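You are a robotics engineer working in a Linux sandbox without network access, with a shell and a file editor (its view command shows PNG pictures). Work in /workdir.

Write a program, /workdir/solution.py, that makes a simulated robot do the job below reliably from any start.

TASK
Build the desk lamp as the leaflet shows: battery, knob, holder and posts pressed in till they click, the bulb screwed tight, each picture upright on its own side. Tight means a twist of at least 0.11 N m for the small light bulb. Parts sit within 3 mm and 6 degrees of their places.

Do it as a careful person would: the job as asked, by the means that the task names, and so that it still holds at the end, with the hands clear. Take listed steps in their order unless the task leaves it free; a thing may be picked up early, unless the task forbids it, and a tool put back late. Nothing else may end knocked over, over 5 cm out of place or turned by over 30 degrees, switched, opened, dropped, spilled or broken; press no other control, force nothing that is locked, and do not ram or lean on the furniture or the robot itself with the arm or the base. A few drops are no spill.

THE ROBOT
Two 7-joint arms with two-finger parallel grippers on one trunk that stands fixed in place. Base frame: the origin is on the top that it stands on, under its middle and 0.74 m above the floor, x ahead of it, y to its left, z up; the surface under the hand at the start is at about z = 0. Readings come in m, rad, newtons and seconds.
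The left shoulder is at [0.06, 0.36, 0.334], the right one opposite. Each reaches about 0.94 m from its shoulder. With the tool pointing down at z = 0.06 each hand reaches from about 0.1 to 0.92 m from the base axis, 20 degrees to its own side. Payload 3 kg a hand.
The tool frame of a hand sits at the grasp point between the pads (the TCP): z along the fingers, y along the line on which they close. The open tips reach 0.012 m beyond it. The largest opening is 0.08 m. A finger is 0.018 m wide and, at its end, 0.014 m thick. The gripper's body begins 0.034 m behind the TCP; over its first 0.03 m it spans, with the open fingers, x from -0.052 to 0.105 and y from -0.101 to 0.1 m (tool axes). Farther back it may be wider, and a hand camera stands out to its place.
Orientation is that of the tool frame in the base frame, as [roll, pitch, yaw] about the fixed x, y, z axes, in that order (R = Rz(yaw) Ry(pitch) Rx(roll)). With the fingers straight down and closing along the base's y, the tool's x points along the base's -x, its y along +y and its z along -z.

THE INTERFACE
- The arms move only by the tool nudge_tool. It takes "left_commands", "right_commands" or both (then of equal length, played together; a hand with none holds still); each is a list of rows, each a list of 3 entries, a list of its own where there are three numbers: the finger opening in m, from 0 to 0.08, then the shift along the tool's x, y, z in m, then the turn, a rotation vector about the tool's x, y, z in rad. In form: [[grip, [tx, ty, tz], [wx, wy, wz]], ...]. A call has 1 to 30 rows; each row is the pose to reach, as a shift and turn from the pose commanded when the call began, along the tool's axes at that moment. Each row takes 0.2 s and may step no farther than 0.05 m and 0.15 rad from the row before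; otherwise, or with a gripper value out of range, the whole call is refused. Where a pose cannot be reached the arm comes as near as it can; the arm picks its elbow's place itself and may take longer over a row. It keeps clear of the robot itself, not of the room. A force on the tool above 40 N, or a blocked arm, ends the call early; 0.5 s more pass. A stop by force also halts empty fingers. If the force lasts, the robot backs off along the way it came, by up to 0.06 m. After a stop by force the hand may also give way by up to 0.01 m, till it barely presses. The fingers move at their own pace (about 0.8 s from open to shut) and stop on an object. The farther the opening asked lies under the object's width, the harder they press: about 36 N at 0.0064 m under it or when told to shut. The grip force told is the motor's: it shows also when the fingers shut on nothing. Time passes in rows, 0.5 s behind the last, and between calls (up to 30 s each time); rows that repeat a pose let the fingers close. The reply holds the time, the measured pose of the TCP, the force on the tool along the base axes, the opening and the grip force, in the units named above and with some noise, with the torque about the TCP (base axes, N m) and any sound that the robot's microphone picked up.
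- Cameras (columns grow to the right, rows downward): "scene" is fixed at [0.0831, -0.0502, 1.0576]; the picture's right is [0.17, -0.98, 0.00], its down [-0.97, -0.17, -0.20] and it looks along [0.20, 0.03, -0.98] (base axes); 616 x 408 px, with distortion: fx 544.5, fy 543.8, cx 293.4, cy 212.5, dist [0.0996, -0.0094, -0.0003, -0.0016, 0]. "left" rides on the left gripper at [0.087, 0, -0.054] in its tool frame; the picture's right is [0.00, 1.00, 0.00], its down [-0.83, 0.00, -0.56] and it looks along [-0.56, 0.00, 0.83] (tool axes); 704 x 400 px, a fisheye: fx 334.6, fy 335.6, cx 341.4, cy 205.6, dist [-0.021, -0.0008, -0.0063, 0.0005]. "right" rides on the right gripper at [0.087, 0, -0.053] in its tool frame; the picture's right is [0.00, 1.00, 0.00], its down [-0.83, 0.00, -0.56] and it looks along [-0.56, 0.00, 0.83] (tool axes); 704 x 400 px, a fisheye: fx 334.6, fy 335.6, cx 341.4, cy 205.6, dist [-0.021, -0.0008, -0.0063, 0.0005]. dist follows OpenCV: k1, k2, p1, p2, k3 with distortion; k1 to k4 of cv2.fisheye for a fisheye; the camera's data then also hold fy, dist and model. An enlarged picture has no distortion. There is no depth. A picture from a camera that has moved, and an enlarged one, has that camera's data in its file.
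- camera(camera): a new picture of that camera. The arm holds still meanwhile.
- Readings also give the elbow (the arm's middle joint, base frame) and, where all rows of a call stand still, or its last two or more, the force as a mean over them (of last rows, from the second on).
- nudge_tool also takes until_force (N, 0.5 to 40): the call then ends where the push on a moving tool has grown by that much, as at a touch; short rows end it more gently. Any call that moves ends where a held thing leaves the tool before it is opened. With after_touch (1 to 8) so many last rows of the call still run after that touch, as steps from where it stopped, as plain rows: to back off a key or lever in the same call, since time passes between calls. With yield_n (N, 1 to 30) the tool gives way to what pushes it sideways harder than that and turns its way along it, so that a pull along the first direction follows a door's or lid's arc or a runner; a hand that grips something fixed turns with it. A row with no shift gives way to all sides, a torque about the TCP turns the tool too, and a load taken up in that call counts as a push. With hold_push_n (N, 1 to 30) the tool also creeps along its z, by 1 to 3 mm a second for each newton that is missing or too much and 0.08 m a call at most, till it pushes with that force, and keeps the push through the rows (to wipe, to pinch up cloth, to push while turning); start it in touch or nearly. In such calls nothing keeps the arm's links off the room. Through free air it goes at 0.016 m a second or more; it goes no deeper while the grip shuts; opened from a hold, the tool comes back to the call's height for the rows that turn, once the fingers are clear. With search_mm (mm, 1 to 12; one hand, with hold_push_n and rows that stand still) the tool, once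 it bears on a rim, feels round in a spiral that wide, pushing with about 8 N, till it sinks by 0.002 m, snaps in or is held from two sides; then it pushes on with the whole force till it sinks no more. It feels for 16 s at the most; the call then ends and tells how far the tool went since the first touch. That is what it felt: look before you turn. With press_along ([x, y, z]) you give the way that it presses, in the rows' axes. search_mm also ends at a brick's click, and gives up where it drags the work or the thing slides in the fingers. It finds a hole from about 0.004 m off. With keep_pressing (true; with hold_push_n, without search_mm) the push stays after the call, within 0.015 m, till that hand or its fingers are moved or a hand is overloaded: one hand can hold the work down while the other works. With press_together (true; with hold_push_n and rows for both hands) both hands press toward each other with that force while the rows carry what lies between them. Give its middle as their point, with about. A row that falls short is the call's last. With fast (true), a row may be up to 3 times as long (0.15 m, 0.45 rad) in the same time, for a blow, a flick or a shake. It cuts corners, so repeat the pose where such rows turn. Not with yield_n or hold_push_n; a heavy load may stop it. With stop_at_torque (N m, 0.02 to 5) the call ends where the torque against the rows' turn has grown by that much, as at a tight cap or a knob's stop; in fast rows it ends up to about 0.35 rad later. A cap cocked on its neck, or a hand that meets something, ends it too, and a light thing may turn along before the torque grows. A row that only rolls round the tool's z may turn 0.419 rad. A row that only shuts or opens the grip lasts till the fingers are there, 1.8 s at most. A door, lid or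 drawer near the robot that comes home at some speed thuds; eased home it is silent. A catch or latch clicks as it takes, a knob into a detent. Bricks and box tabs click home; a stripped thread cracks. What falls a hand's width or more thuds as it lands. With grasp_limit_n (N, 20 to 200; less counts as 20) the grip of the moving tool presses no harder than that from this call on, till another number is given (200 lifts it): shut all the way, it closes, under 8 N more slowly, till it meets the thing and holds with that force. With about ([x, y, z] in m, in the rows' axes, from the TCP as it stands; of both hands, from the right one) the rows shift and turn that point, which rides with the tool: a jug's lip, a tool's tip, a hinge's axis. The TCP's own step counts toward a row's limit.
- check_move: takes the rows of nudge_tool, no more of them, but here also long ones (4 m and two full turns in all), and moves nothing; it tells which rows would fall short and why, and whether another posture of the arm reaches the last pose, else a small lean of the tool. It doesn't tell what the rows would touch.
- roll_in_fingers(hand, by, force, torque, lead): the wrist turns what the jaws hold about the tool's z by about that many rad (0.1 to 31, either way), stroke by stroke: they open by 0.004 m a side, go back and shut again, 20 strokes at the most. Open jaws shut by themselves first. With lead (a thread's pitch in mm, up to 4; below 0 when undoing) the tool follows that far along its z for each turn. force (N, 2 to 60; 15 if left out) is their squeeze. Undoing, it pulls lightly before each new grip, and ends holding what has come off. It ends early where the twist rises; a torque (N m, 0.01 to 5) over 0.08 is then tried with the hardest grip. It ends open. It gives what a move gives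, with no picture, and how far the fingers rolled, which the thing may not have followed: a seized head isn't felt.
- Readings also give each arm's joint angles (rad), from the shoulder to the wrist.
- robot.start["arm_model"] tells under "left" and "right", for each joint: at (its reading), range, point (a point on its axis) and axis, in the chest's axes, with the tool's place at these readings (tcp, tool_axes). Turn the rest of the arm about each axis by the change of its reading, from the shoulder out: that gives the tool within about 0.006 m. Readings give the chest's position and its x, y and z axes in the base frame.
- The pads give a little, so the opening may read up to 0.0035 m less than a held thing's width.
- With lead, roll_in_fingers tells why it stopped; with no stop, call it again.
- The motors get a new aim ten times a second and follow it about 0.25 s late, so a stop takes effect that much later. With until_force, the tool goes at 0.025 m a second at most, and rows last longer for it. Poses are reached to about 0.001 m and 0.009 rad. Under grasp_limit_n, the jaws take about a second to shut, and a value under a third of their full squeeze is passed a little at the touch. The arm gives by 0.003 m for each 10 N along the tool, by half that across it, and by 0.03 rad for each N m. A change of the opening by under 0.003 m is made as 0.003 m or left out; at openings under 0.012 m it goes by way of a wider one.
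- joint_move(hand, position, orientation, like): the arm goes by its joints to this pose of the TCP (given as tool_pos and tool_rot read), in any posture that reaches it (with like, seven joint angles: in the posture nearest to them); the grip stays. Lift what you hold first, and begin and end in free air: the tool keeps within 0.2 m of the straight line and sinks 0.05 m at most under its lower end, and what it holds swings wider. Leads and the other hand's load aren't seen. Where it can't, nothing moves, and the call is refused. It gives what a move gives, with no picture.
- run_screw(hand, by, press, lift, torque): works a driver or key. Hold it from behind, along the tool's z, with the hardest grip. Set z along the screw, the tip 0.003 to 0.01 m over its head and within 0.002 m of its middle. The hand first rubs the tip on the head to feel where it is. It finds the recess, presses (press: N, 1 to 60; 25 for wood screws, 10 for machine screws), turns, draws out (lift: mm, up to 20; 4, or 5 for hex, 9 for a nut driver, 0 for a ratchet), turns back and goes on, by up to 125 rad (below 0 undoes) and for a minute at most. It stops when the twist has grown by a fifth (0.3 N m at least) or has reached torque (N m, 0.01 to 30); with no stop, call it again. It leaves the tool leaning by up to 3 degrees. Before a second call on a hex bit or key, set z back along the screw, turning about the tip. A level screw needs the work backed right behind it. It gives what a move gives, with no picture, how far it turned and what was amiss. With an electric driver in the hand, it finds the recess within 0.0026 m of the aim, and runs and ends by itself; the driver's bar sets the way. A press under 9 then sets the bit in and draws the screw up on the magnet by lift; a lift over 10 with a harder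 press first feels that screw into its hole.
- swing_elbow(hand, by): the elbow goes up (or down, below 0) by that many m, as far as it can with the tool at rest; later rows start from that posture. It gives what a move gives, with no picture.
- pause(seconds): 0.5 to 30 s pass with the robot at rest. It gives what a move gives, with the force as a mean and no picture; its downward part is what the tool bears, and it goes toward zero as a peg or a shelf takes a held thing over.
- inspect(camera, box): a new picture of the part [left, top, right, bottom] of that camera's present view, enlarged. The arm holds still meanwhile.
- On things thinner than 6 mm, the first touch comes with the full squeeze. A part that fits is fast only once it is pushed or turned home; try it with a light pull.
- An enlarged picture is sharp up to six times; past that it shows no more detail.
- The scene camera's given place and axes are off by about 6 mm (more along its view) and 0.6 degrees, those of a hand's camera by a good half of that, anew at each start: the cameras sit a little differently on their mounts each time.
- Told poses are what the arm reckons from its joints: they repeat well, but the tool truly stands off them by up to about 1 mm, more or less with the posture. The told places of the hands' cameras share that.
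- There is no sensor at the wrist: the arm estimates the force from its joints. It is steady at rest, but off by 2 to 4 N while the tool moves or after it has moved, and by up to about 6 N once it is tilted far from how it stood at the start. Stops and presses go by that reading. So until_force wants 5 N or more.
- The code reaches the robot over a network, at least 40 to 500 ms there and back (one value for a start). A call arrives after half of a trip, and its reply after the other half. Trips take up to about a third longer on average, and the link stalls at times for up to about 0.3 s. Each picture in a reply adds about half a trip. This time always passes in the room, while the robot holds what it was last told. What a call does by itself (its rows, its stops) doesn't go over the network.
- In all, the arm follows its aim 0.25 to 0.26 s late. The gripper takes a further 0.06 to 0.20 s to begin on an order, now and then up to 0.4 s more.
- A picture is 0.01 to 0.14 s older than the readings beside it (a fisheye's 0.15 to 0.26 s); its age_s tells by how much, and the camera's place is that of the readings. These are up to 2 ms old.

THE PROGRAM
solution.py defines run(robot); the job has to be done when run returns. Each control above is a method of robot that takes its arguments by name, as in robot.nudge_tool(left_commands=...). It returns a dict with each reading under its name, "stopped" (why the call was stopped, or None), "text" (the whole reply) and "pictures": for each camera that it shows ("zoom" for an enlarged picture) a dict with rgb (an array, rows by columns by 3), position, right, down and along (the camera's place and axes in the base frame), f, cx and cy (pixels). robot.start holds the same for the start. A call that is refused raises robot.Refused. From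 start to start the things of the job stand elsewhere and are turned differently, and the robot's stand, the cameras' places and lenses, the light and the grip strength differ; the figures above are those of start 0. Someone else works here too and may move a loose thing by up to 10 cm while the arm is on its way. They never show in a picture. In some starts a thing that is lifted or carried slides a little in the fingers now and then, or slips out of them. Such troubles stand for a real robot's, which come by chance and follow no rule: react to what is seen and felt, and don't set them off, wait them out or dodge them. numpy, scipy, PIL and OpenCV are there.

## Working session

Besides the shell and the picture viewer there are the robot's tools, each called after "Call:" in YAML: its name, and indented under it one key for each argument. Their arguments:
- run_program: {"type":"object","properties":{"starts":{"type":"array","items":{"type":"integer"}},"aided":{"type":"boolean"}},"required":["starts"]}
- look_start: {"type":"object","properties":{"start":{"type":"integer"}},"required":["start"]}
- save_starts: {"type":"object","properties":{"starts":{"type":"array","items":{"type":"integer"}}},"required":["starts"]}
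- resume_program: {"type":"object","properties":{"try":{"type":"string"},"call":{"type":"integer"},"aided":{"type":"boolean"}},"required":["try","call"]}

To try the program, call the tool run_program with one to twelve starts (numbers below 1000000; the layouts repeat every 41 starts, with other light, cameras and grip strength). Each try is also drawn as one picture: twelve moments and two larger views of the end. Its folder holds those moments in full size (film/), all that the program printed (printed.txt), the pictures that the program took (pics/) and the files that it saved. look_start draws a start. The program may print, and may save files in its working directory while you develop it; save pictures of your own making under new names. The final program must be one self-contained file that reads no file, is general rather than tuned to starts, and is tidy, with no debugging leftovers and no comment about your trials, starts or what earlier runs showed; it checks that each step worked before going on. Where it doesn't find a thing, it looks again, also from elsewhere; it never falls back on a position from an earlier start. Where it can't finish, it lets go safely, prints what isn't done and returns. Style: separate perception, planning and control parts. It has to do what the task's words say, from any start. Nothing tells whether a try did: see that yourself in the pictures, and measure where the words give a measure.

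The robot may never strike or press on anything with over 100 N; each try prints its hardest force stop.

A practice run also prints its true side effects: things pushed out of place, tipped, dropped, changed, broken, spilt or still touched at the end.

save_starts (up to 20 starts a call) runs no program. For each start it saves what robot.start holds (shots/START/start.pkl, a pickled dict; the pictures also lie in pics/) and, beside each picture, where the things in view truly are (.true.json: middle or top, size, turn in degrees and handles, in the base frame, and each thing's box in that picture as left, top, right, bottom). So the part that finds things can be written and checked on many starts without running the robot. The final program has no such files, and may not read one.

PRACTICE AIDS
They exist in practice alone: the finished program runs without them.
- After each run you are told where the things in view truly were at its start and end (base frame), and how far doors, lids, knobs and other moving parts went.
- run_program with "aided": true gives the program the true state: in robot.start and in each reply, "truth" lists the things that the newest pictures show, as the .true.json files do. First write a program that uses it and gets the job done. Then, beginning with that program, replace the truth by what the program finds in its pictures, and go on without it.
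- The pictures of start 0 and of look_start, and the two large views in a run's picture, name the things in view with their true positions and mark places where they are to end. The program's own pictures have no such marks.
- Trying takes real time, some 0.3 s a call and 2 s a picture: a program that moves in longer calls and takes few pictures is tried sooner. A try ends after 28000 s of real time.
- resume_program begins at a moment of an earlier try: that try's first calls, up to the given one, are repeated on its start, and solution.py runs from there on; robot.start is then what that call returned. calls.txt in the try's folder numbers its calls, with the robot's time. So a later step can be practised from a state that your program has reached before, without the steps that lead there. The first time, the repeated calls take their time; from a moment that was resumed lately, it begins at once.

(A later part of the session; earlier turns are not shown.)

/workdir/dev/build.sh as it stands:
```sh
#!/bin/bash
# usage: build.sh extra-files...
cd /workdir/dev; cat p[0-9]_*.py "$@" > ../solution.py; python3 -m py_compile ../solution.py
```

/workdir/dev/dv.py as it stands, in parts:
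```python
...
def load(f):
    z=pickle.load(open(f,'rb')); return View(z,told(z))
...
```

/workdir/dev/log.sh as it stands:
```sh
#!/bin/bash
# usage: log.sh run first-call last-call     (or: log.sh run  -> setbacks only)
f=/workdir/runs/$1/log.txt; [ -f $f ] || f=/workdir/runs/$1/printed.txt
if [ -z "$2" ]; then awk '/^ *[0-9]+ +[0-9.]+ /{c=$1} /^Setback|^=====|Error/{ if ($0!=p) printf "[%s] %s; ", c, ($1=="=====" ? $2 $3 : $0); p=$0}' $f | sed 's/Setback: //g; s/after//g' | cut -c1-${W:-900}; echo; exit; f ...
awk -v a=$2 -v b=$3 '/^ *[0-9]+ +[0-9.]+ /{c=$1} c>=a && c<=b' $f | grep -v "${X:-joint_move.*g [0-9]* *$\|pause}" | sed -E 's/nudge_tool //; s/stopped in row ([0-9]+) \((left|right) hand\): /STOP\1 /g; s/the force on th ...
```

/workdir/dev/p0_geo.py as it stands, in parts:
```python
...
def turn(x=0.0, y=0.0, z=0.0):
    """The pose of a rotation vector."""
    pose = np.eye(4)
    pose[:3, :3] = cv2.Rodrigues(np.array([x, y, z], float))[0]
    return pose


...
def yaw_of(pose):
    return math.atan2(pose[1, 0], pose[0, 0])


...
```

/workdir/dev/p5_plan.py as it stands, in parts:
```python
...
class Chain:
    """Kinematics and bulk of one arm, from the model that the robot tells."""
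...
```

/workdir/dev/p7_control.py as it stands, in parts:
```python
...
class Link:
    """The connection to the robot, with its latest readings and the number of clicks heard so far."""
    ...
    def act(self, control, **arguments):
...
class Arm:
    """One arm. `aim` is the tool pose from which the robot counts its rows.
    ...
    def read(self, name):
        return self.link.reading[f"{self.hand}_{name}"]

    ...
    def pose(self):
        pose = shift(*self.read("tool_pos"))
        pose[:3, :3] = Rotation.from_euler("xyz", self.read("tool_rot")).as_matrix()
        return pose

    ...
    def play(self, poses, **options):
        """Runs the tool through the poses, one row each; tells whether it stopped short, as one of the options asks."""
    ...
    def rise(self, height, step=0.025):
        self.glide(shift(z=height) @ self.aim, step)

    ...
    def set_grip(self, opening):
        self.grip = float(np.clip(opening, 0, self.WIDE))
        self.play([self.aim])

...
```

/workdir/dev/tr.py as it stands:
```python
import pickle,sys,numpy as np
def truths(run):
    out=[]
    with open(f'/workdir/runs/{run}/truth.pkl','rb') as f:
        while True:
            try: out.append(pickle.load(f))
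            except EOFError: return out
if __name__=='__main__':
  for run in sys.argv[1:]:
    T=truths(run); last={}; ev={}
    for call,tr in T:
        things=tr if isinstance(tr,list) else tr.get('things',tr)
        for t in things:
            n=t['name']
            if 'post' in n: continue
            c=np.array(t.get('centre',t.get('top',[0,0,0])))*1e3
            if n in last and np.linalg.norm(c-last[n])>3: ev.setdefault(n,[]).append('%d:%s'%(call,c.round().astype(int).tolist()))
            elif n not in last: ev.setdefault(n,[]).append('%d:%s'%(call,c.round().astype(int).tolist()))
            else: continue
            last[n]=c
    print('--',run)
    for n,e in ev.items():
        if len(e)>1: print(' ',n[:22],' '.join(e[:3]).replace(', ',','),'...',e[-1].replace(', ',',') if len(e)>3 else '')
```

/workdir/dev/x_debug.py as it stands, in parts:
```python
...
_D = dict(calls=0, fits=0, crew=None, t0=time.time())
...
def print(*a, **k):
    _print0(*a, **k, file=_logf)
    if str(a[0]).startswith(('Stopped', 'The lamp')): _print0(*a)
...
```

Call:
run_program:
  starts: [1,3,2,4]
  aided: true

```text
start 1: the program ran to its end; ended at 1519 s after 891 calls; force stops 0; side effects: none; picture: runs/023_start1/film.png
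truly, at the start (base frame, m): lamp base middle [0.264, 0.076, 0.018], turned 99.0 degrees; green tree panel middle [0.413, 0.489, 0.059], turned -95.0 degrees; blue rocket panel middle [0.4, 0.326, 0.059], turned -95.0 degrees; yellow star panel middle [0.393, 0.244, 0.059], turned -95.0 degrees; red heart panel middle [0.404, 0.408, 0.059], turned -95.0 degrees; lamp roof middle [0.215, 0.332, 0.012], turned 157.0 degrees; corner post middle [0.438, -0.087, 0.072], turned -90.0 degrees; corner post middle [0.438, -0.139, 0.072], turned -90.0 degrees; corner post middle [0.438, -0.191, 0.072], turned -90.0 degrees; corner post middle [0.438, -0.243, 0.072], turned -90.0 degrees; bulb holder middle [0.504, -0.019, 0.014], turned 105.0 degrees; small light bulb middle [0.48, 0.089, 0.014], turned -61.0 degrees; lamp battery middle [0.25, 0.191, 0.009], turned 160.0 degrees; dimmer knob middle [0.171, -0.101, 0.009], turned 165.0 degrees; panel stand middle [0.402, 0.367, 0.01], turned -95.0 degrees; lamp leaflet middle [0.66, 0.11, 0.133], turned -90.0 degrees
truly, at the end (base frame, m): lamp base middle [0.263, 0.075, 0.018], turned 97.0 degrees; green tree panel middle [0.194, 0.065, 0.075], turned -83.0 degrees; blue rocket panel middle [0.238, 0.031, 0.075], turned -173.0 degrees; yellow star panel middle [0.228, 0.111, 0.075], turned -173.0 degrees; red heart panel middle [0.273, 0.076, 0.075], turned 97.0 degrees; lamp roof middle [0.234, 0.071, 0.142], turned -173.0 degrees; corner post middle [0.199, 0.026, 0.074], turned -173.0 degrees; corner post middle [0.189, 0.106, 0.074], turned -173.0 degrees; corner post middle [0.278, 0.036, 0.074], turned -83.0 degrees; corner post middle [0.268, 0.116, 0.074], turned -173.0 degrees; bulb holder middle [0.233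, 0.071, 0.028], turned 94.0 degrees; small light bulb middle [0.233, 0.07, 0.061], turned -55.0 degrees; lamp battery middle [0.324, 0.057, 0.029], turned 98.0 degrees; dimmer knob middle [0.316, 0.118, 0.033], turned -159.0 degrees
The lamp is built.

start 3: the program ran to its end; ended at 1645 s after 1051 calls; force stops 1, the hardest at 40 N; side effects: none; picture: runs/023_start3/film.png
truly, at the start (base frame, m): lamp base middle [0.368, 0.014, 0.018], turned -93.0 degrees; green tree panel middle [0.483, 0.397, 0.059], turned -92.0 degrees; blue rocket panel middle [0.477, 0.233, 0.059], turned -92.0 degrees; yellow star panel middle [0.473, 0.151, 0.059], turned -92.0 degrees; red heart panel middle [0.477, 0.315, 0.059], turned -92.0 degrees; lamp roof middle [0.186, 0.211, 0.012], turned -62.0 degrees; corner post middle [0.368, -0.208, 0.072], turned -83.0 degrees; corner post middle [0.375, -0.259, 0.072], turned -83.0 degrees; corner post middle [0.382, -0.311, 0.072], turned -83.0 degrees; corner post middle [0.389, -0.363, 0.072], turned -83.0 degrees; bulb holder middle [0.139, -0.006, 0.014], turned -157.0 degrees; small light bulb middle [0.467, -0.2, 0.014], turned 25.0 degrees; lamp battery middle [0.344, -0.086, 0.009], turned -7.0 degrees; dimmer knob middle [0.188, -0.145, 0.009], turned 165.0 degrees; lamp leaflet middle [0.645, 0.046, 0.133], turned -91.0 degrees; panel stand middle [0.477, 0.274, 0.01], turned -92.0 degrees
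truly, at the end (base frame, m): lamp base middle [0.367, 0.017, 0.018], turned -96.0 degrees; green tree panel middle [0.436, 0.01, 0.075], turned -96.0 degrees; blue rocket panel middle [0.401, 0.054, 0.075], turned -6.0 degrees; yellow star panel middle [0.393, -0.025, 0.075], turned 174.0 degrees; red heart panel middle [0.357, 0.018, 0.075], turned -96.0 degrees; lamp roof middle [0.397, 0.014, 0.142], turned 85.0 degrees; corner post middle [0.441, 0.05, 0.074], turned -5.0 degrees; corner post middle [0.433, -0.03, 0.074], turned -96.0 degrees; corner post middle [0.361, 0.058, 0.074], turned 84.0 degrees; corner post middle [0.353, -0.022, 0.074], turned -96.0 degrees; small light bulb middle [0.398, 0.015, 0.062], turned 131.0 degrees; lamp battery middle [0.312, 0.048, 0.029], turned -95.0 degrees; dimmer knob middle [0.306, -0.013, 0.033], turned 160.0 degrees
The lamp is built.

start 2: the program ran to its end; ended at 973 s after 508 calls; force stops 0; side effects: none; picture: runs/023_start2/film.png
truly, at the start (base frame, m): lamp base middle [0.399, 0.085, 0.018], turned 65.0 degrees; green tree panel middle [0.357, 0.521, 0.059], turned -69.0 degrees; blue rocket panel middle [0.417, 0.368, 0.059], turned -69.0 degrees; yellow star panel middle [0.446, 0.291, 0.059], turned -69.0 degrees; red heart panel middle [0.384, 0.443, 0.059], turned -69.0 degrees; lamp roof middle [0.154, 0.131, 0.012], turned 5.0 degrees; corner post middle [0.411, -0.078, 0.072], turned -86.0 degrees; corner post middle [0.415, -0.13, 0.072], turned -86.0 degrees; corner post middle [0.419, -0.182, 0.072], turned -86.0 degrees; corner post middle [0.423, -0.233, 0.072], turned -86.0 degrees; bulb holder middle [0.486, -0.076, 0.014], turned -110.0 degrees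; small light bulb middle [0.591, -0.213, 0.014], turned -6.0 degrees; lamp battery middle [0.244, -0.077, 0.009], turned 35.0 degrees; dimmer knob middle [0.215, -0.215, 0.009], turned 90.0 degrees; lamp leaflet middle [0.635, 0.152, 0.133], turned -89.0 degrees; lamp parts stand middle [0.382, -0.158, 0.009], turned -86.0 degrees
truly, at the end (base frame, m): lamp base middle [0.386, 0.071, 0.018], turned 26.0 degrees; green tree panel middle [0.357, 0.521, 0.059], turned -69.0 degrees; blue rocket panel middle [0.417, 0.368, 0.059], turned -69.0 degrees; yellow star panel middle [0.446, 0.291, 0.059], turned -69.0 degrees; red heart panel middle [0.384, 0.443, 0.059], turned -69.0 degrees; lamp roof middle [0.154, 0.131, 0.012], turned 5.0 degrees; corner post middle [0.319, 0.117, 0.074], turned -154.0 degrees; corner post middle [0.414, -0.131, 0.072], turned -85.0 degrees; corner post middle [0.419, -0.182, 0.072], turned -86.0 degrees; corner post middle [0.423, -0.233, 0.072], turned -86.0 degrees; bulb holder middle [0.373, 0.098, 0.028], turned -157.0 degrees; small light bulb middle [0.372, 0.098, 0.062], turned 44.0 degrees; lamp battery middle [0.389, 0.008, 0.029], turned 26.0 degrees; dimmer knob middle [0.444, 0.035, 0.033], turned 142.0 degrees
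found.values()))
             ~~~~~~~~~~~^^^^^^^^^^^^^^^^^^^^^^^^^^^^^^^^^^^^^^^^^^^^^^^^^^^^^^^^^^^^^^^^^^^^^^^^^^^^^^^^^^
  File "solution.py", line 625, in find_things
    finds += [(name, spot(view, shape, place, 0.01 + min(shape.radius, 0.12), blockers))
                     ~~~~^^^^^^^^^^^^^^^^^^^^^^^^^^^^^^^^^^^^^^^^^^^^^^^^^^^^^^^^^^^^^^
  File "solution.py", line 597, in spot
    for score, pose in search(view, shape, STANCES[shape.kind], around, radius, blockers)[:3]:
                                           ~~~~~~~^^^^^^^^^^^^
KeyError: <<run_path>.Shape object at 0x7f95822e1d90>

start 4: the program ran to its end; ended at 2180 s after 1111 calls; force stops 0; side effects: none; picture: runs/023_start4/film.png
truly, at the start (base frame, m): lamp base middle [0.303, 0.127, 0.018], turned -87.0 degrees; green tree panel middle [0.377, 0.49, 0.059], turned -62.0 degrees; blue rocket panel middle [0.453, 0.344, 0.059], turned -62.0 degrees; yellow star panel middle [0.491, 0.272, 0.059], turned -62.0 degrees; red heart panel middle [0.412, 0.416, 0.059], turned -62.0 degrees; lamp roof middle [0.215, 0.295, 0.012], turned 97.0 degrees; corner post middle [0.426, -0.045, 0.072], turned -94.0 degrees; corner post middle [0.422, -0.097, 0.072], turned -94.0 degrees; corner post middle [0.418, -0.149, 0.072], turned -94.0 degrees; corner post middle [0.415, -0.201, 0.072], turned -94.0 degrees; bulb holder middle [0.509, 0.016, 0.014], turned -92.0 degrees; small light bulb middle [0.534, -0.187, 0.014], turned 13.0 degrees; lamp battery middle [0.136, 0.099, 0.009], turned -39.0 degrees; dimmer knob middle [0.185, 0.003, 0.009], turned 147.0 degrees; lamp leaflet middle [0.661, 0.07, 0.133], turned -91.0 degrees; panel stand middle [0.432, 0.38, 0.01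], turned -62.0 degrees
truly, at the end (base frame, m): lamp base middle [0.304, 0.129, 0.018], turned -89.0 degrees; green tree panel middle [0.374, 0.129, 0.075], turned -89.0 degrees; blue rocket panel middle [0.334, 0.169, 0.075], turned 1.0 degrees; yellow star panel middle [0.335, 0.089, 0.075], turned -179.0 degrees; red heart panel middle [0.293, 0.129, 0.075], turned -89.0 degrees; lamp roof middle [0.334, 0.129, 0.142], turned 90.0 degrees; corner post middle [0.374, 0.17, 0.074], turned 1.0 degrees; corner post middle [0.374, 0.09, 0.074], turned -180.0 degrees; corner post middle [0.294, 0.169, 0.074], turned -90.0 degrees; corner post middle [0.294, 0.089, 0.074], turned 1.0 degrees; bulb holder middle [0.334, 0.129, 0.028], turned 89.0 degrees; small light bulb middle [0.334, 0.129, 0.061], turned -166.0 degrees; lamp battery middle [0.246, 0.153, 0.029], turned -89.0 degrees; dimmer knob middle [0.246, 0.092, 0.033], turned -122.0 degrees
The lamp is built.
```

```bash
cd /workdir/dev; for s in 1 3 2 4; do W=1500 ./log.sh 023_start$s; grep "===== end" ../runs/023_start$s/log.txt; python3 tr.py 023_start$s | cut -c1-200; done; grep -h roll_in ../runs/023_start2/log.txt | sed -E 's/ +/ /g' | cut -c1-220
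```

```text
[64] battery; [105] knob; [147] holder; [255] bulb; [483] post1; [529] post2; [571] post3; [613] post4; [651] tree; [693] rocket; [736] star; [795] heart; [842] roof; [891] end; 

===== end after call 891 cpu 107 real 1233
-- 023_start1
  lamp base 1:[264,76,18] 793:[262,78,25] 794:[263,75,18] ... 
  green tree panel 1:[413,489,59] 668:[411,490,104] 669:[411,489,244] ... 794:[193,66,75]
  blue rocket panel 1:[400,326,59] 708:[398,326,103] 709:[398,326,243] ... 794:[238,31,75]
  yellow star panel 1:[393,244,59] 753:[390,244,103] 754:[390,244,164] ... 794:[228,111,75]
  red heart panel 1:[404,408,59] 812:[403,407,103] 813:[404,407,244] ... 837:[273,76,75]
  lamp roof 1:[215,332,12] 860:[215,331,57] 861:[215,332,177] ... 880:[234,71,142]
  bulb holder 1:[504,-19,14] 162:[504,-18,59] 163:[504,-19,219] ... 794:[233,71,28]
  small light bulb 1:[480,89,14] 273:[480,89,59] 274:[459,30,49] ... 794:[233,70,61]
  lamp battery 1:[250,191,9] 80:[250,193,54] 81:[250,192,213] ... 794:[324,57,29]
  dimmer knob 1:[171,-101,9] 122:[171,-101,54] 123:[171,-101,93] ... 794:[316,118,33]
[65] battery; [103] the battery didn't go in; [151] knob; [192] holder; [312] bulb; [660] post1; [698] post2; [742] post3; [780] post4; [824] tree; [862] rocket; [905] star; [962] heart; [1001] roof; [1051] end; 

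===== end after call 1051 cpu 98 real 1337
-- 023_start3
  lamp base 1:[368,14,18] 142:[367,17,18] 960:[367,14,25] ... 961:[367,17,18]
  green tree panel 1:[483,397,59] 839:[482,397,103] 840:[482,396,243] ... 961:[436,10,75]
  blue rocket panel 1:[477,233,59] 876:[475,232,103] 877:[474,233,243] ... 961:[401,54,75]
  yellow star panel 1:[473,151,59] 919:[473,151,104] 920:[472,150,244] ... 961:[393,-25,75]
  red heart panel 1:[477,315,59] 976:[479,315,102] 977:[479,315,243] ... 996:[357,18,75]
  lamp roof 1:[186,211,12] 1017:[186,211,57] 1018:[186,211,137] ... 1040:[397,14,142]
  bulb holder 1:[139,-6,14] 215:[139,-6,59] 216:[139,-6,79] ... 961:[397,15,28]
  small light bulb 1:[467,-200,14] 329:[467,-200,59] 330:[468,-200,220] ... 961:[398,16,62]
  lamp battery 1:[344,-86,9] 78:[343,-86,54] 79:[342,-86,214] ... 961:[312,48,29]
  dimmer knob 1:[188,-145,9] 168:[188,-144,54] 169:[189,-145,214] ... 961:[306,-13,33]
[64] battery; [108] knob; [146] holder; [237] bulb; [423] the base isn't where it was; [439] post1; [478] post2; [493] the post 2 slipped out of the fingers; [507] Error Traceback (most recent call last):; [507] KeyError: <<run_path>.Shape object at 0x7f95822e1d90>; [507] end; 

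===== end after call 508 cpu 138 real 844
-- 023_start2
  lamp base 1:[399,85,18] 409:[387,73,18] ... 
  bulb holder 1:[486,-76,14] 160:[486,-77,59] 161:[486,-76,220] ... 409:[372,99,28]
  small light bulb 1:[591,-213,14] 252:[591,-212,60] 253:[591,-213,220] ... 391:[370,99,63]
  lamp battery 1:[244,-77,9] 77:[243,-77,53] 78:[241,-77,213] ... 421:[389,8,29]
  dimmer knob 1:[215,-215,9] 122:[215,-215,54] 123:[215,-214,213] ... 421:[443,35,33]
[65] battery; [115] knob; [156] holder; [235] bulb; [616] post1; [654] post2; [697] post3; [741] post4; [785] tree; [825] rocket; [866] star; [909] heart; [950] roof; [959] the right arm fell short; [976] the right arm finds no free way; [1018] the roof didn't go in; [1111] end; 

===== end after call 1111 cpu 158 real 1720
-- 023_start4
  lamp base 1:[303,127,18] 476:[302,130,18] ... 
  green tree panel 1:[377,490,59] 801:[375,489,103] 802:[375,488,244] ... 820:[374,129,75]
  blue rocket panel 1:[453,344,59] 839:[451,343,103] 840:[451,343,244] ... 861:[334,169,74]
  yellow star panel 1:[491,272,59] 880:[489,271,104] 881:[489,271,244] ... 904:[335,89,74]
  red heart panel 1:[412,416,59] 924:[413,416,103] 925:[413,417,244] ... 945:[294,128,75]
  lamp roof 1:[215,295,12] 976:[215,295,57] 977:[215,295,97] ... 1100:[334,129,142]
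  bulb holder 1:[509,16,14] 180:[508,16,60] 181:[508,17,139] ... 230:[333,130,27]
  small light bulb 1:[534,-187,14] 249:[534,-187,59] 250:[534,-186,219] ... 590:[333,130,62]
  lamp battery 1:[136,99,9] 69:[173,145,9] 70:[177,150,9] ... 614:[245,154,29]
  dimmer knob 1:[185,3,9] 129:[185,2,54] 130:[184,3,73] ... 614:[245,93,33]
 301 547.9 roll left roll_in_fi [370.4 97.5 78.1] F [ 0.5 1.7 -1.5] Mz 0.04 w 51.5 g 0 {'by': 0.6999999999999972, 'torque': 0.145, 'lead': 2.8} {'fingers rolled': 0.698, 'strokes': 1} 
 307 560.8 roll left roll_in_fi [370.7 97.6 78.2] F [ 0.6 3. -1.9] Mz 0.07 w 51.5 g 0 {'by': 0.7499999999999969, 'torque': 0.145, 'lead': 2.8} {'fingers rolled': 0.75, 'strokes': 1} 
 313 573.7 roll left roll_in_fi [370.5 97.6 78.1] F [ 0.4 0.7 -0.5] Mz 0.05 w 51.5 g 0 {'by': 0.7499999999999969, 'torque': 0.145, 'lead': 2.8} {'fingers rolled': 0.75, 'strokes': 1} 
 319 586.6 roll left roll_in_fi [369.9 97.8 78.9] F [ 0.2 2. -1.3] Mz 0.06 w 51.5 g 0 {'by': 0.7999999999999967, 'torque': 0.145, 'lead': 2.8} {'fingers rolled': 0.803, 'strokes': 1} 
 325 599.6 roll left roll_in_fi [369.9 97.9 77.7] F [ 0.7 1.4 -1.9] Mz -0.09 w 51.5 g 0 {'by': 0.7999999999999967, 'torque': 0.145, 'lead': 2.8} {'fingers rolled': 0.803, 'strokes': 1} 
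 331 612.6 roll left roll_in_fi [370.5 97.6 78.4] F [-0.4 2.2 -1.8] Mz 0.10 w 51.5 g 0 {'by': 0.7999999999999967, 'torque': 0.145, 'lead': 2.8} {'fingers rolled': 0.803, 'strokes': 1} 
 337 625.7 roll left roll_in_fi [369.6 97.6 78.7] F [-0.4 2.3 -0.9] Mz 0.01 w 51.5 g 0 {'by': 0.7999999999999967, 'torque': 0.145, 'lead': 2.8} {'fingers rolled': 0.803, 'strokes': 1} 
 343 639.1 roll left roll_in_fi [369.7 97.3 77.7] F [-0.9 1.9 -1.5] Mz -0.10 w 51.5 g 0 {'by': 0.8499999999999965, 'torque': 0.145, 'lead': 2.8} {'fingers rolled': 0.855, 'strokes': 1} 
 349 652.2 roll left roll_in_fi [369.6 97.4 78.8] F [-1.2 2. -0.2] Mz -0.02 w 51.5 g 0 {'by': 0.8499999999999965, 'torque': 0.145, 'lead': 2.8} {'fingers rolled': 0.855, 'strokes': 1} 
 355 665.8 roll left roll_in_fi [370.3 97.8 78.2] F [ 0. 2.2 -0.4] Mz -0.14 w 51.5 g 0 {'by': 0.8499999999999965, 'torque': 0.145, 'lead': 2.8} {'fingers rolled': 0.855, 'strokes': 1} 
 361 679.5 roll left roll_in_fi [369.7 97.3 78. ] F [-1. 2.3 -2.2] Mz 0.00 w 51.5 g 0 {'by': 0.8999999999999964, 'torque': 0.145, 'lead': 2.8} {'fingers rolled': 0.908, 'strokes': 1} 
 367 693.2 roll left roll_in_fi [369.6 97.9 78.6] F [ 0.3 0.6 -0.5] Mz 0.06 w 51.3 g 0 {'by': 0.8999999999999964, 'torque': 0.145, 'lead': 2.8} {'fingers rolled': 0.908, 'strokes': 1} 
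 373 706.4 roll left roll_in_fi [369.7 97.6 78.3] F [-0.2 2.9 -2.5] Mz -0.01 w 51.5 g 0 {'by': 0.8999999999999964, 'torque': 0.145, 'lead': 2.8} {'fingers rolled': 0.908, 'strokes': 1} 
 379 719.9 roll left roll_in_fi [369.2 98.3 78.2] F [ 0. 1.5 -2.6] Mz -0.08 w 51.3 g 0 {'by': 0.8999999999999964, 'torque': 0.145, 'lead': 2.8} {'fingers rolled': 0.908, 'strokes': 1} 
 385 733.7 roll left roll_in_fi [369.9 98.2 78.3] F [-0.4 1.4 -1.7] Mz -0.08 w 51.5 g 0 {'by': 0.8999999999999964, 'torque': 0.145, 'lead': 2.8} {'fingers rolled': 0.908, 'strokes': 1} 
 391 747.3 roll left roll_in_fi [368.5 98.4 78.1] F [ 0.8 1.1 -0.9] Mz -0.04 w 51.5 g 0 {'by': 0.9499999999999962, 'torque': 0.145, 'lead': 2.8} {'fingers rolled': 0.942, 'strokes': 1} 
 397 761.2 roll left roll_in_fi [369.6 98.4 78.3] F [-0.3 1.4 -1.2] Mz 0.05 w 51.3 g 0 {'by': 0.8999999999999964, 'torque': 0.145, 'lead': 2.8} {'fingers rolled': 0.908, 'strokes': 1} 
 403 775.1 roll left roll_in_fi [369. 98.5 79. ] F [-0.7 1.8 -1.3] Mz -0.02 w 51.5 g 0 {'by': 0.9499999999999962, 'torque': 0.145, 'lead': 2.8} {'fingers rolled': 0.942, 'strokes': 1} 
 409 790.3 roll left roll_in_fi [369.8 98.2 79.7] F [-0.5 2.8 -2.7] Mz -0.02 w 51.5 g 0 {'by': 0.9499999999999962, 'torque': 0.145, 'lead': 2.8} {'fingers rolled': 0.942, 'strokes': 1} 
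 415 809.6 roll left roll_in_fi [370.6 98. 78.4] F [ 1. 2.7 -1.5] Mz 0.01 w 51.5 g 0 {'by': 0.9499999999999962, 'torque': 0.145, 'lead': 2.8} {'fingers rolled': 0.035, 'strokes': 2} the twist at the wrist rose to the tor
 421 827.4 roll left roll_in_fi [370.7 98. 78.2] F [-0.2 2.1 -1. ] Mz -0.07 w 51.5 g 0 {'by': 0.7500000000000009, 'torque': 0.145, 'lead': 2.8} {'fingers rolled': 0.035, 'strokes': 2} the twist at the wrist rose to the t
```

View /workdir/runs/023_start2/film.png

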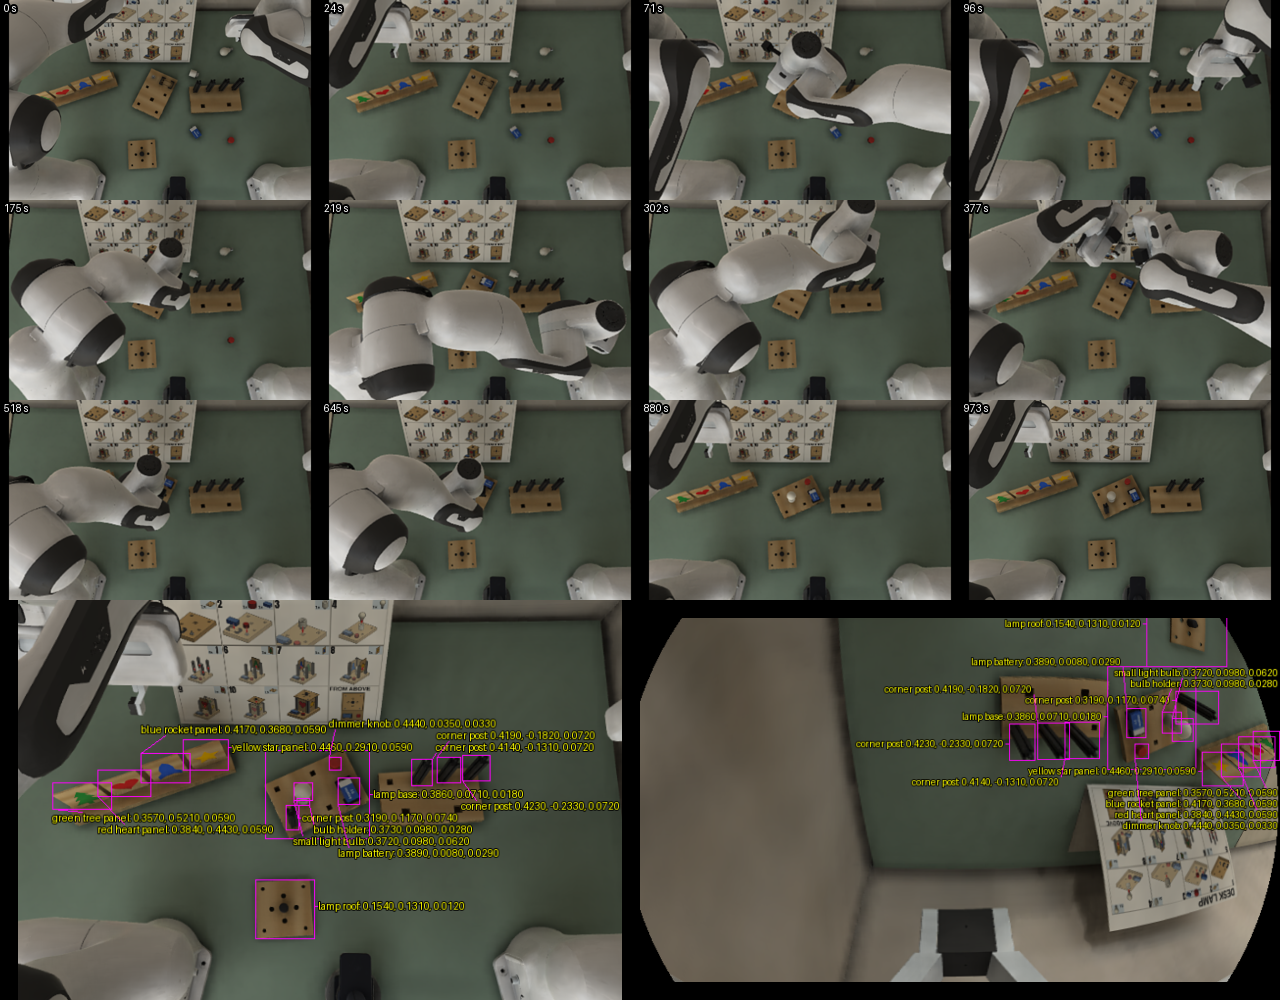

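```bash
cd /workdir/dev; cat > tv.py <<'E'
# usage: tv.py run name first last  -> true poses of the things whose name holds `name`
import sys; from tr import truths
run,names,a,b=sys.argv[1],sys.argv[2].split(','),int(sys.argv[3]),int(sys.argv[4]); last={}
for call,tr in truths(run):
    if a<=call<=b:
        for name in names:
            s=' '.join('%s y%d t%d'%(str([round(c*1e3) for c in t['centre']]).replace(' ',''),t['yaw'],t.get('tilt',0)) for t in tr if name in t['name'])
            if s and s!=last.get(name): print(call,name[:5],s,end='; '); last[name]=s
print()
E
python3 tv.py 023_start2 base,light 385 422; X='respin\|pause' W=170 ./log.sh 023_start2 404 415;  X='respin\|pause' W=170 ./log.sh 023_start2 486 494;  X='respin\|pause' W=170 ./log.sh 023_start1 778 795; python3 tv.py 023_start1 base,star 778 795
```

```text
385 base [397,86,18] y64 t0; 385 light [371,98,63] y-87 t1; 391 light [370,99,63] y-141 t1; 397 light [371,99,62] y167 t1; 403 base [398,86,18] y63 t0; 403 light [371,99,62] y113 t0; 409 base [387,73,18] y30 t0; 409 light [372,99,62] y59 t1; 415 light [371,99,62] y50 t1; 421 base [386,72,18] y26 t0; 421 light [372,99,62] y43 t1; 
 405 777.2 screw left [370. 97.1 79.2] F [-0.6 0.6 -0.8] Mz -0.06 w 51.5 g 0 rows 1 [0.7 1.42 0.4 3.5 -0. 0. ] {'uf': 16.0} 
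 406 779.9 screw left [370. 97.5 78.2] F [0. 2. -2.7] Mz -0.15 w 51.5 g 0 rows 10 [0. 0. 0. -0. 0. -931.6] 
 408 782.0 screw left [370.1 97.8 79.1] F [-1.1 1.9 -3.2] Mz -0.15 w 51.5 g 0 rows 1 [0.3 0.43 -0.4 3.6 -4.9 -3.0] 
 409 790.3 roll left roll_in_fi [369.8 98.2 79.7] F [-0.5 2.8 -2.7] Mz -0.02 w 51.5 g 0 {'by': 0.9499999999999962, 'torque': 0.145, 'lead': 2.8} {'fingers rolled': 0.942,
 411 792.4 screw left [369.9 98.2 78.6] F [0. 2.7 -2.5] Mz -0.04 w 51.5 g 0 rows 1 [0.26 0.6 1.1 -0.5 4. -0. ] {'uf': 16.0} 
 412 795.1 screw left [370.1 97.7 78.2] F [0.9 2.7 -0.8] Mz 0.03 w 51.5 g 0 rows 10 [-0. -0. -0. 0. -0. -960.6] 
 414 797.1 screw left [370.4 97.7 77.9] F [0. 1. -0.7] Mz 0.01 w 51.5 g 0 rows 1 [-0. 0.32 -0.4 4.5 0.0 -4. ] 
 415 809.6 roll left roll_in_fi [370.6 98. 78.4] F [1. 2.7 -1.5] Mz 0.01 w 51.5 g 0 {'by': 0.9499999999999962, 'torque': 0.145, 'lead': 2.8} {'fingers rolled': 0.035, 'st
 487 945.9 close_on right [414.8 -130.1 154. ] F [-1.3 1.9 1.9] Mz 0.17 w 26.6 g 0 rows 1 [-0.95 0.3 24.5 1.3 3.5 -3.6] {'uf': 8.0} 
 489 949.2 close_on right [415. -129.4 118.2] F [0.2 2. 0. ] Mz 0.17 w 26.6 g 0 rows 2 [-0.81 -0.4 35.3 3.5 -7.4 5.3] {'uf': 8.0} 
 490 950.5 close_on right [414.8 -129.4 118.2] F [0.2 2. 0.2] Mz 0.16 w 15.6 g 33 rows 1 [0. 0. 0. 0. -0. -0.] 
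 492 953.1 pick right [415.3 -129.7 162.4] F [-0.3 1.9 -1.8] Mz -0.04 w 0.0 g 25 rows 4 [0.07 -0.0 -45. 0. -0. -0. ] STOP4 the held thing left the tool
Setback: the post 2 slipped out of the fingers
 494 956.0 travel right [414.8 -130.1 202.7] F [-0.9 2.9 -0.1] Mz -0.12 w 0.0 g 26 rows 2 [0. -0.18 -40. 0. 0. -0. ] 
 778 1360.3 relax right [228.3 111.4 120.2] F [2.3 -1.6 -1.4] Mz -0.02 w 2.5 g 32 rows 1 [0. 0. 0. 1. -0. 0.] 
 779 1361.4 let_go right [228.3 110.9 120.2] F [2.3 -1.5 -0.7] Mz -0.07 w 13.4 g 0 rows 1 [-0. 0. 0. -0. 0. -0.] 
 780 1362.7 let_go right [227.6 110.3 180.4] F [2.2 0.9 -4.2] Mz -0.18 w 13.4 g 0 rows 3 [0.42 -0.1 -60. -0. 0. -0. ] 
 fit 97 (call 782) locate [('Solid match 0.71 moved [0.4 0.09 0.5 -0.4 1.2 -0.0]
 fit 98 (call 783) confirm star match 0.91 moved [-0.29 -0.0 2.0 1.7 -18.4 4.6]
 784 1365.5 return_to right [228.6 111.4 179.9] F [1.2 0.5 -2.9] Mz -0.11 w 13.4 g 0 rows 1 [-0.61 0.8 -0.0 -0. 0. 0. ] 
 fit 99 (call 786) locate [('Solid match 0.71 moved [-0.02 0.0 0.3 0.3 1.5 -0.1]
 787 1368.0 press_home right [226.4 105.8 181.5] F [2.6 0. -1.9] Mz 0.03 w 13.4 g 0 rows 1 [2.54 -5.5 -1.4 1. -0. 0. ] 
 788 1369.0 press_home right [226.4 106. 181.4] F [2.5 1.4 -2.1] Mz 0.06 w 0.0 g 25 rows 1 [0. 0. 0. 0. 0. -0.] 
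 790 1372.6 press_home right [227.3 106. 141.3] F [1.3 0.7 3.2] Mz 0.02 w 0.0 g 24 rows 2 [-0.52 0. 41.9 -6.9 -0.0 -1. ] {'uf': 8.0} 
 792 1375.4 press_home right [227.6 105.8 141.3] F [0.8 0.4 0.4] Mz -0.08 w 0.0 g 25 rows 8 [0.54 -0.1 15.8 3.1 0. 0. ] {'uf': 12.0} STOP5 force
 793 1376.7 let_go right [227.4 105.6 141.3] F [2.7 -0.5 1.8] Mz -0.12 w 39.7 g 0 rows 1 [0. 0. 0. 0. -0. 0.] 
 794 1378.0 let_go right [227.5 105. 190.6] F [2.1 -0.1 -2.1] Mz -0.16 w 39.9 g 0 rows 3 [0.25 0.1 -50. 0. -0. 0. ] 
 fit 100 (call 796) locate [('Solid match 0.68 moved [0.31 0.2 0.4 0.8 0.8 5.9]
 fit 101 (call 797) confirm star match 0.75 moved [-0.07 0.0 0.8 -1.4 -6.0 0.5]
===== heart after call 797 cpu 100 real 1120
778 base [263,75,18] y97 t0; 778 star [229,111,75] y-173 t0; 790 star [229,111,74] y-173 t0; 792 star [229,111,75] y-173 t0; 793 base [262,78,25] y97 t9; 793 star [227,122,76] y-173 t9; 794 base [263,75,18] y97 t0; 794 star [228,111,75] y-173 t0; 
```

```bash
cd /workdir/dev; cat > /tmp/x_exp.py <<'E'
def run(robot):
    import pickle
    st = pickle.load(open('/workdir/runs/023_start2/state_bulb.pkl', 'rb'))
    for k, v in st['start'].items(): robot.start.setdefault(k, v)
    link = Link(robot); _D['calls'] = 408
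    arm = Arm(link, 'left', Chain(st['start'], 'left'))
    def tell():
        link.act('pause', seconds=.5); r = link.reading
        y = {t['name'][:6]: t['yaw'] for t in r.get('truth', []) if 'bulb' in t['name'] or 'base' in t['name']}
        print('   T', y, 'hand %.1f' % math.degrees(yaw_of(arm.pose)), 'z %.1f' % (arm.pose[2,3]*1e3), 'F', arm.read('force'), 'M', arm.read('torque'), r.get('heard', ''))
    link.act('pause', seconds=.5); arm.aim = arm.pose; arm.grip = .051; tell()
    arm.set_grip(0.0); tell()
    arm.play([arm.aim] * 8, hold_push_n=15.0); tell()
    for k in range(22):
        arm.play([arm.aim @ turn(z=a) for a in (.025, .05)]); tell()
    arm.set_grip(0.05); tell(); arm.rise(.06); tell()
E
./build.sh x_debug.py /tmp/x_exp.py; X='respin\|pause' W=170 ./log.sh 023_start4 950 1030 | grep -v "home_in\|joint_move"
```

```text
 fit 100 (call 951) locate [('Solid match 0.65 moved [0.13 -0.0 -0.1 -1.4 0.4 -0.5]
 fit 101 (call 952) confirm heart match 0.82 moved [0.12 0.1 0.5 -2.2 6.4 -1.0]
===== roof after call 952 cpu 88 real 1366
 953 1841.8 travel left [293.5 130.2 200.1] F [-1.6 -0.4 -0.4] Mz -0.12 w 13.4 g 0 rows 1 [-0.14 -0.1 -20. -0. 0. 0. ] 
 959 1859.0 travel right [214.6 294.4 118.6] F [0.9 2.2 1.5] Mz 0.11 w 26.6 g 0 rows 4 [-0.12 -0.0 100. -0. -0. 0. ] {'uf': 10.0} {'right hand out of reach, approached as
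Setback: the right arm fell short
 960 1861.1 travel right [214.4 293.7 179.5] F [2. -1.2 1.2] Mz -0.12 w 26.6 g 0 rows 2 [0.12 -0.0 -60. 0. 0. -0. ] 
 963 1870.9 travel right [214.4 294.4 118.1] F [1. -0.4 1.4] Mz 0.23 w 26.6 g 0 rows 4 [0.12 0.0 100. -0. 0. -0. ] {'uf': 10.0} {'right hand out of reach, approached as f
Setback: the right arm fell short
 964 1873.1 travel right [214.7 294.1 177.7] F [2.5 -1.3 0.7] Mz -0.08 w 26.6 g 0 rows 2 [0. 0.02 -60. -0. -0. 0. ] 
 967 1884.9 travel right [214.4 294. 79.5] F [1.6 0.6 0.5] Mz 0.11 w 26.6 g 0 rows 5 [-0.16 0.0 120. -0. -0. 0. ] {'uf': 10.0} 
 968 1886.4 pick right [214.4 293.8 79.6] F [1.4 0.4 0.3] Mz 0.12 w 59.6 g 0 rows 1 [0. 0. 0. -0. -0. 0.] 
 fit 102 (call 970) locate ROOF match 0.80 moved [-0.61 0.4 -0.3 -0.2 -1.6 1.9]
 971 1890.3 close_on right [214.2 295.3 53.6] F [-0.5 -0.3 1.3] Mz 0.34 w 28.6 g 0 rows 2 [-0.43 -1.1 25.6 3.1 0.9 -2.8 ] {'uf': 8.0} 
 973 1894.0 close_on right [213.8 295.1 19.3] F [0.8 -1.7 2.7] Mz 0.19 w 28.6 g 0 rows 2 [-0.53 0.2 34.8 3.1 0.9 -2.8 ] {'uf': 8.0} 
 974 1895.3 close_on right [213.9 295.1 19. ] F [0.7 -1.6 2.6] Mz 0.20 w 16.6 g 44 rows 1 [0. 0. 0. -0. 0. -0.] 
 976 1898.5 pick right [213.6 294.6 63.6] F [1.5 0.4 -0.7] Mz -0.10 w 16.6 g 44 rows 4 [0.13 0.0 -45. -0. 0. -0. ] 
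Setback: the right arm finds no free way
Setback: the right arm finds no free way
Setback: the right arm finds no free way
Setback: the right arm finds no free way
 977 1929.7 travel right [213.8 294.2 104.3] F [2.2 0.7 0.4] Mz -0.03 w 16.6 g 44 rows 2 [0.12 0.0 -40. -0. 0. -0. ] 
 981 1942.7 travel right [334.2 129.1 193.5] F [2. -0.1 1.9] Mz 0.03 w 16.8 g 44 rows 1 [0.01 0.0 20. -0. 0. 0. ] {'uf': 10.0} 
 fit 103 (call 983) locate [('Solid match 0.73 moved [-0.97 0.1 0.4 -0.7 1.2 3.4]
 fit 104 (call 984) gauge ROOF match 0.34 moved [-0.26 -0.1 0.9 9.0 161.2 10.5]
 985 1947.7 travel right [334.4 129. 233.3] F [1. -0.2 0.6] Mz -0.18 w 16.8 g 45 rows 2 [-0.01 -0.1 -40. -0. 0. 0. ] 
 988 1955.3 travel right [333.3 129.2 195.3] F [0. -1.1 1.3] Mz 0.22 w 16.8 g 44 rows 1 [3.18 -0.1 19.7 -0. 0. -0. ] {'uf': 10.0} 
 fit 105 (call 990) locate [('Solid match 0.69 moved [0.5 -0.79 0.3 -1.7 0.9 1.1]
 fit 106 (call 991) gauge ROOF match 0.33 moved [0.1 -0.05 -0.1 2.3 3.9 -1.6]
 992 1960.0 line_up right [333.3 127.9 175.1] F [2.1 -0.3 1.9] Mz 0.23 w 16.8 g 44 rows 1 [3.94 -0.3 18.8 0.4 -5.3 -1.7] {'uf': 8.0} 
 fit 107 (call 994) locate [('Solid match 0.74 moved [-0.06 0.1 0.0 -0.4 1.2 -1.2]
 fit 108 (call 995) gauge ROOF match 0.37 moved [-3.02 0.0 2.1 4. 185.9 -7.7]
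 996 1965.3 travel right [333.2 127.9 235.3] F [0.3 -0.1 -0.8] Mz -0.04 w 16.8 g 44 rows 3 [-9.7 0.47 -59.2 -0. 0. 0. ] 
 998 1970.3 travel right [337.6 128.3 195.8] F [-0.9 0.1 -0.1] Mz 0.32 w 16.8 g 44 rows 1 [6.88 -0.2 18.7 -0. -0. 0. ] {'uf': 10.0} 
 fit 109 (call 1000) locate [('Solid match 0.74 moved [0.8 0.62 0.1 -0.3 0.7 0.2 ]
 fit 110 (call 1001) gauge ROOF match 0.34 moved [0.14 -0.0 0.3 0.9 -4.7 -11.1]
1002 1975.2 line_up right [337.9 128.8 176.5] F [1.5 -1.6 0.6] Mz 0.16 w 16.8 g 44 rows 1 [6.95 -0.9 17.2 2.9 5.0 11.5] {'uf': 8.0} 
 fit 111 (call 1004) locate [('Solid match 0.72 moved [-0.24 -0. 0.2 -1.0 0.8 0.6]
 fit 112 (call 1005) gauge ROOF match 0.34 moved [0.09 -0.0 0.0 -1.0 -5.9 -7.5]
1006 1979.6 line_up right [338.1 128.9 169.7] F [1.1 -1.8 0.5] Mz 0.06 w 16.8 g 44 rows 1 [2.35 -0.1 7.3 -6.2 4.1 3.5] {'uf': 8.0} 
1013 1991.0 lower right [337.9 129.2 159.1] F [-0.5 -2.9 3.1] Mz 0.06 w 16.8 g 44 rows 10 [4.33 -0.2 12.2 -0. -0. -0. ] {'uf': 8.0} STOP8 force
1015 1993.4 relax right [336.5 128.5 160. ] F [0.9 -1.4 4. ] Mz 0.04 w 16.8 g 44 rows 1 [-0.76 0.3 -0.0 -8.6 -1.0 3.7] 
 fit 113 (call 1017) gauge ROOF match 0.36 moved [1.88 0.0 -1.9 -12.0 -71.6 -20.1]
1018 1997.0 insert right [337.1 128.9 170.8] F [-0.1 -0.7 1.3] Mz 0.00 w 16.8 g 44 rows 1 [-3.88 0.2 -10.9 0. -0. -0. ] 
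Setback: the roof didn't go in
1019 1998.5 travel right [336.5 129.1 230.4] F [1.2 0.2 0. ] Mz 0.03 w 16.8 g 44 rows 2 [-20.07 1.2 -56.5 0. -0. -0. ] 
```

Call:
resume_program:
  try: "023_start2"
  call: 408
  aided: true

```text
start 2: the program ran to its end; ended at 846 s after 54 calls; force stops 0; side effects: none; picture: runs/024_start2/film.png
truly, at the start (base frame, m): lamp base middle [0.399, 0.085, 0.018], turned 65.0 degrees; green tree panel middle [0.357, 0.521, 0.059], turned -69.0 degrees; blue rocket panel middle [0.417, 0.368, 0.059], turned -69.0 degrees; yellow star panel middle [0.446, 0.291, 0.059], turned -69.0 degrees; red heart panel middle [0.384, 0.443, 0.059], turned -69.0 degrees; lamp roof middle [0.154, 0.131, 0.012], turned 5.0 degrees; corner post middle [0.411, -0.078, 0.072], turned -86.0 degrees; corner post middle [0.415, -0.13, 0.072], turned -86.0 degrees; corner post middle [0.419, -0.182, 0.072], turned -86.0 degrees; corner post middle [0.423, -0.233, 0.072], turned -86.0 degrees; bulb holder middle [0.486, -0.076, 0.014], turned -110.0 degrees; small light bulb middle [0.591, -0.213, 0.014], turned -6.0 degrees; lamp battery middle [0.244, -0.077, 0.009], turned 35.0 degrees; dimmer knob middle [0.215, -0.215, 0.009], turned 90.0 degrees; lamp leaflet middle [0.635, 0.152, 0.133], turned -89.0 degrees; lamp parts stand middle [0.382, -0.158, 0.009], turned -86.0 degrees
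truly, at the end (base frame, m): lamp base middle [0.399, 0.085, 0.018], turned 61.0 degrees; green tree panel middle [0.357, 0.521, 0.059], turned -69.0 degrees; blue rocket panel middle [0.417, 0.368, 0.059], turned -69.0 degrees; yellow star panel middle [0.446, 0.291, 0.059], turned -69.0 degrees; red heart panel middle [0.384, 0.443, 0.059], turned -69.0 degrees; lamp roof middle [0.154, 0.131, 0.012], turned 5.0 degrees; corner post middle [0.411, -0.078, 0.072], turned -86.0 degrees; corner post middle [0.415, -0.13, 0.072], turned -86.0 degrees; corner post middle [0.419, -0.182, 0.072], turned -86.0 degrees; corner post middle [0.423, -0.233, 0.072], turned -86.0 degrees; bulb holder middle [0.373, 0.099, 0.028], turned -123.0 degrees; small light bulb middle [0.373, 0.099, 0.061], turned 77.0 degrees; lamp battery middle [0.438, 0.034, 0.029], turned 61.0 degrees; dimmer knob middle [0.467, 0.088, 0.033], turned 177.0 degrees; lamp leaflet middle [0.635, 0.152, 0.133], turned -89.0 degrees; lamp parts stand middle [0.382, -0.158, 0.009], turned -86.0 degrees
```

```bash
cd /workdir/runs; grep "   T" 024_start2/log.txt | sed "s/'//g"
```

```text
   T {lamp b: 63.0, bulb h: -120.0, small : 113.0} hand 91.3 z 79.0 F [-1.0, 2.0, -3.3] M [-0.24, -0.15, -0.16] 
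   T {lamp b: 63.0, bulb h: -120.0, small : 113.0} hand 91.3 z 79.0 F [-1.0, 1.8, -3.1] M [-0.22, -0.17, -0.17] 
   T {lamp b: 63.0, bulb h: -120.0, small : 113.0} hand 91.3 z 78.6 F [-2.5, 2.8, 12.8] M [-0.19, -0.02, -0.1] 
   T {lamp b: 63.0, bulb h: -120.0, small : 110.0} hand 88.7 z 78.6 F [-5.6, 6.2, 15.0] M [-0.28, -0.03, -0.13] 
   T {lamp b: 63.0, bulb h: -120.0, small : 107.0} hand 85.7 z 78.6 F [-4.8, 5.1, 15.3] M [-0.24, 0.07, 0.04] 
   T {lamp b: 63.0, bulb h: -120.0, small : 104.0} hand 82.9 z 78.5 F [-5.5, 3.0, 15.9] M [-0.27, 0.23, -0.04] 
   T {lamp b: 63.0, bulb h: -120.0, small : 102.0} hand 80.0 z 78.5 F [-5.4, 3.5, 14.7] M [-0.22, 0.14, -0.03] 
   T {lamp b: 63.0, bulb h: -121.0, small : 99.0} hand 77.2 z 78.4 F [-4.6, 5.1, 14.8] M [-0.06, 0.15, -0.03] 
   T {lamp b: 63.0, bulb h: -121.0, small : 96.0} hand 74.5 z 78.4 F [-4.8, 4.8, 15.5] M [-0.07, 0.12, 0.1] 
   T {lamp b: 63.0, bulb h: -121.0, small : 93.0} hand 71.8 z 78.4 F [-4.4, 5.5, 15.8] M [-0.09, 0.16, 0.21] 
   T {lamp b: 63.0, bulb h: -121.0, small : 90.0} hand 68.8 z 78.3 F [-4.9, 6.0, 14.3] M [-0.11, 0.25, 0.31] 
   T {lamp b: 63.0, bulb h: -121.0, small : 88.0} hand 66.0 z 78.3 F [-4.2, 5.7, 14.2] M [0.06, 0.31, 0.2] 
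   T {lamp b: 63.0, bulb h: -122.0, small : 85.0} hand 63.1 z 78.2 F [-4.0, 5.8, 15.7] M [-0.05, 0.26, 0.25] 
   T {lamp b: 63.0, bulb h: -122.0, small : 82.0} hand 60.5 z 78.2 F [-5.2, 5.0, 15.4] M [0.09, 0.17, 0.2] 
   T {lamp b: 63.0, bulb h: -122.0, small : 79.0} hand 57.5 z 78.2 F [-4.0, 6.3, 14.3] M [-0.07, 0.26, 0.08] 
   T {lamp b: 63.0, bulb h: -123.0, small : 77.0} hand 54.7 z 78.0 F [-4.9, 5.5, 14.7] M [-0.04, 0.02, 0.31] 
   T {lamp b: 63.0, bulb h: -123.0, small : 77.0} hand 52.1 z 77.7 F [-4.3, 4.1, 11.3] M [-0.14, 0.14, 0.34] 
   T {lamp b: 63.0, bulb h: -124.0, small : 76.0} hand 49.4 z 77.5 F [-4.5, 4.4, 9.9] M [-0.04, 0.3, 0.47] 
   T {lamp b: 63.0, bulb h: -124.0, small : 76.0} hand 46.6 z 77.1 F [-4.5, 4.2, 10.8] M [-0.08, 0.03, 0.49] 
   T {lamp b: 63.0, bulb h: -125.0, small : 76.0} hand 44.0 z 76.9 F [-5.7, 3.8, 11.0] M [0.0, -0.14, 0.61] 
   T {lamp b: 62.0, bulb h: -126.0, small : 74.0} hand 40.8 z 76.7 F [-3.8, 4.2, 6.4] M [-0.26, -0.15, 0.66] 
   T {lamp b: 62.0, bulb h: -126.0, small : 74.0} hand 38.1 z 76.3 F [-1.7, 2.7, 7.2] M [-0.03, -0.09, 0.61] 
   T {lamp b: 62.0, bulb h: -126.0, small : 74.0} hand 35.1 z 76.1 F [-3.6, 3.2, 7.7] M [-0.06, -0.08, 0.54] 
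   T {lamp b: 62.0, bulb h: -126.0, small : 74.0} hand 32.5 z 75.9 F [-3.5, 4.5, 7.4] M [-0.12, 0.01, 0.52] 
   T {lamp b: 62.0, bulb h: -126.0, small : 74.0} hand 29.3 z 76.0 F [-3.0, 4.0, 8.1] M [-0.22, -0.03, 0.41] 
   T {lamp b: 61.0, bulb h: -123.0, small : 77.0} hand 29.2 z 76.1 F [0.1, 2.2, -1.8] M [-0.15, 0.04, 0.01] 
   T {lamp b: 61.0, bulb h: -123.0, small : 77.0} hand 28.7 z 133.4 F [0.3, 2.0, -1.8] M [-0.18, 0.04, 0.0] 
```

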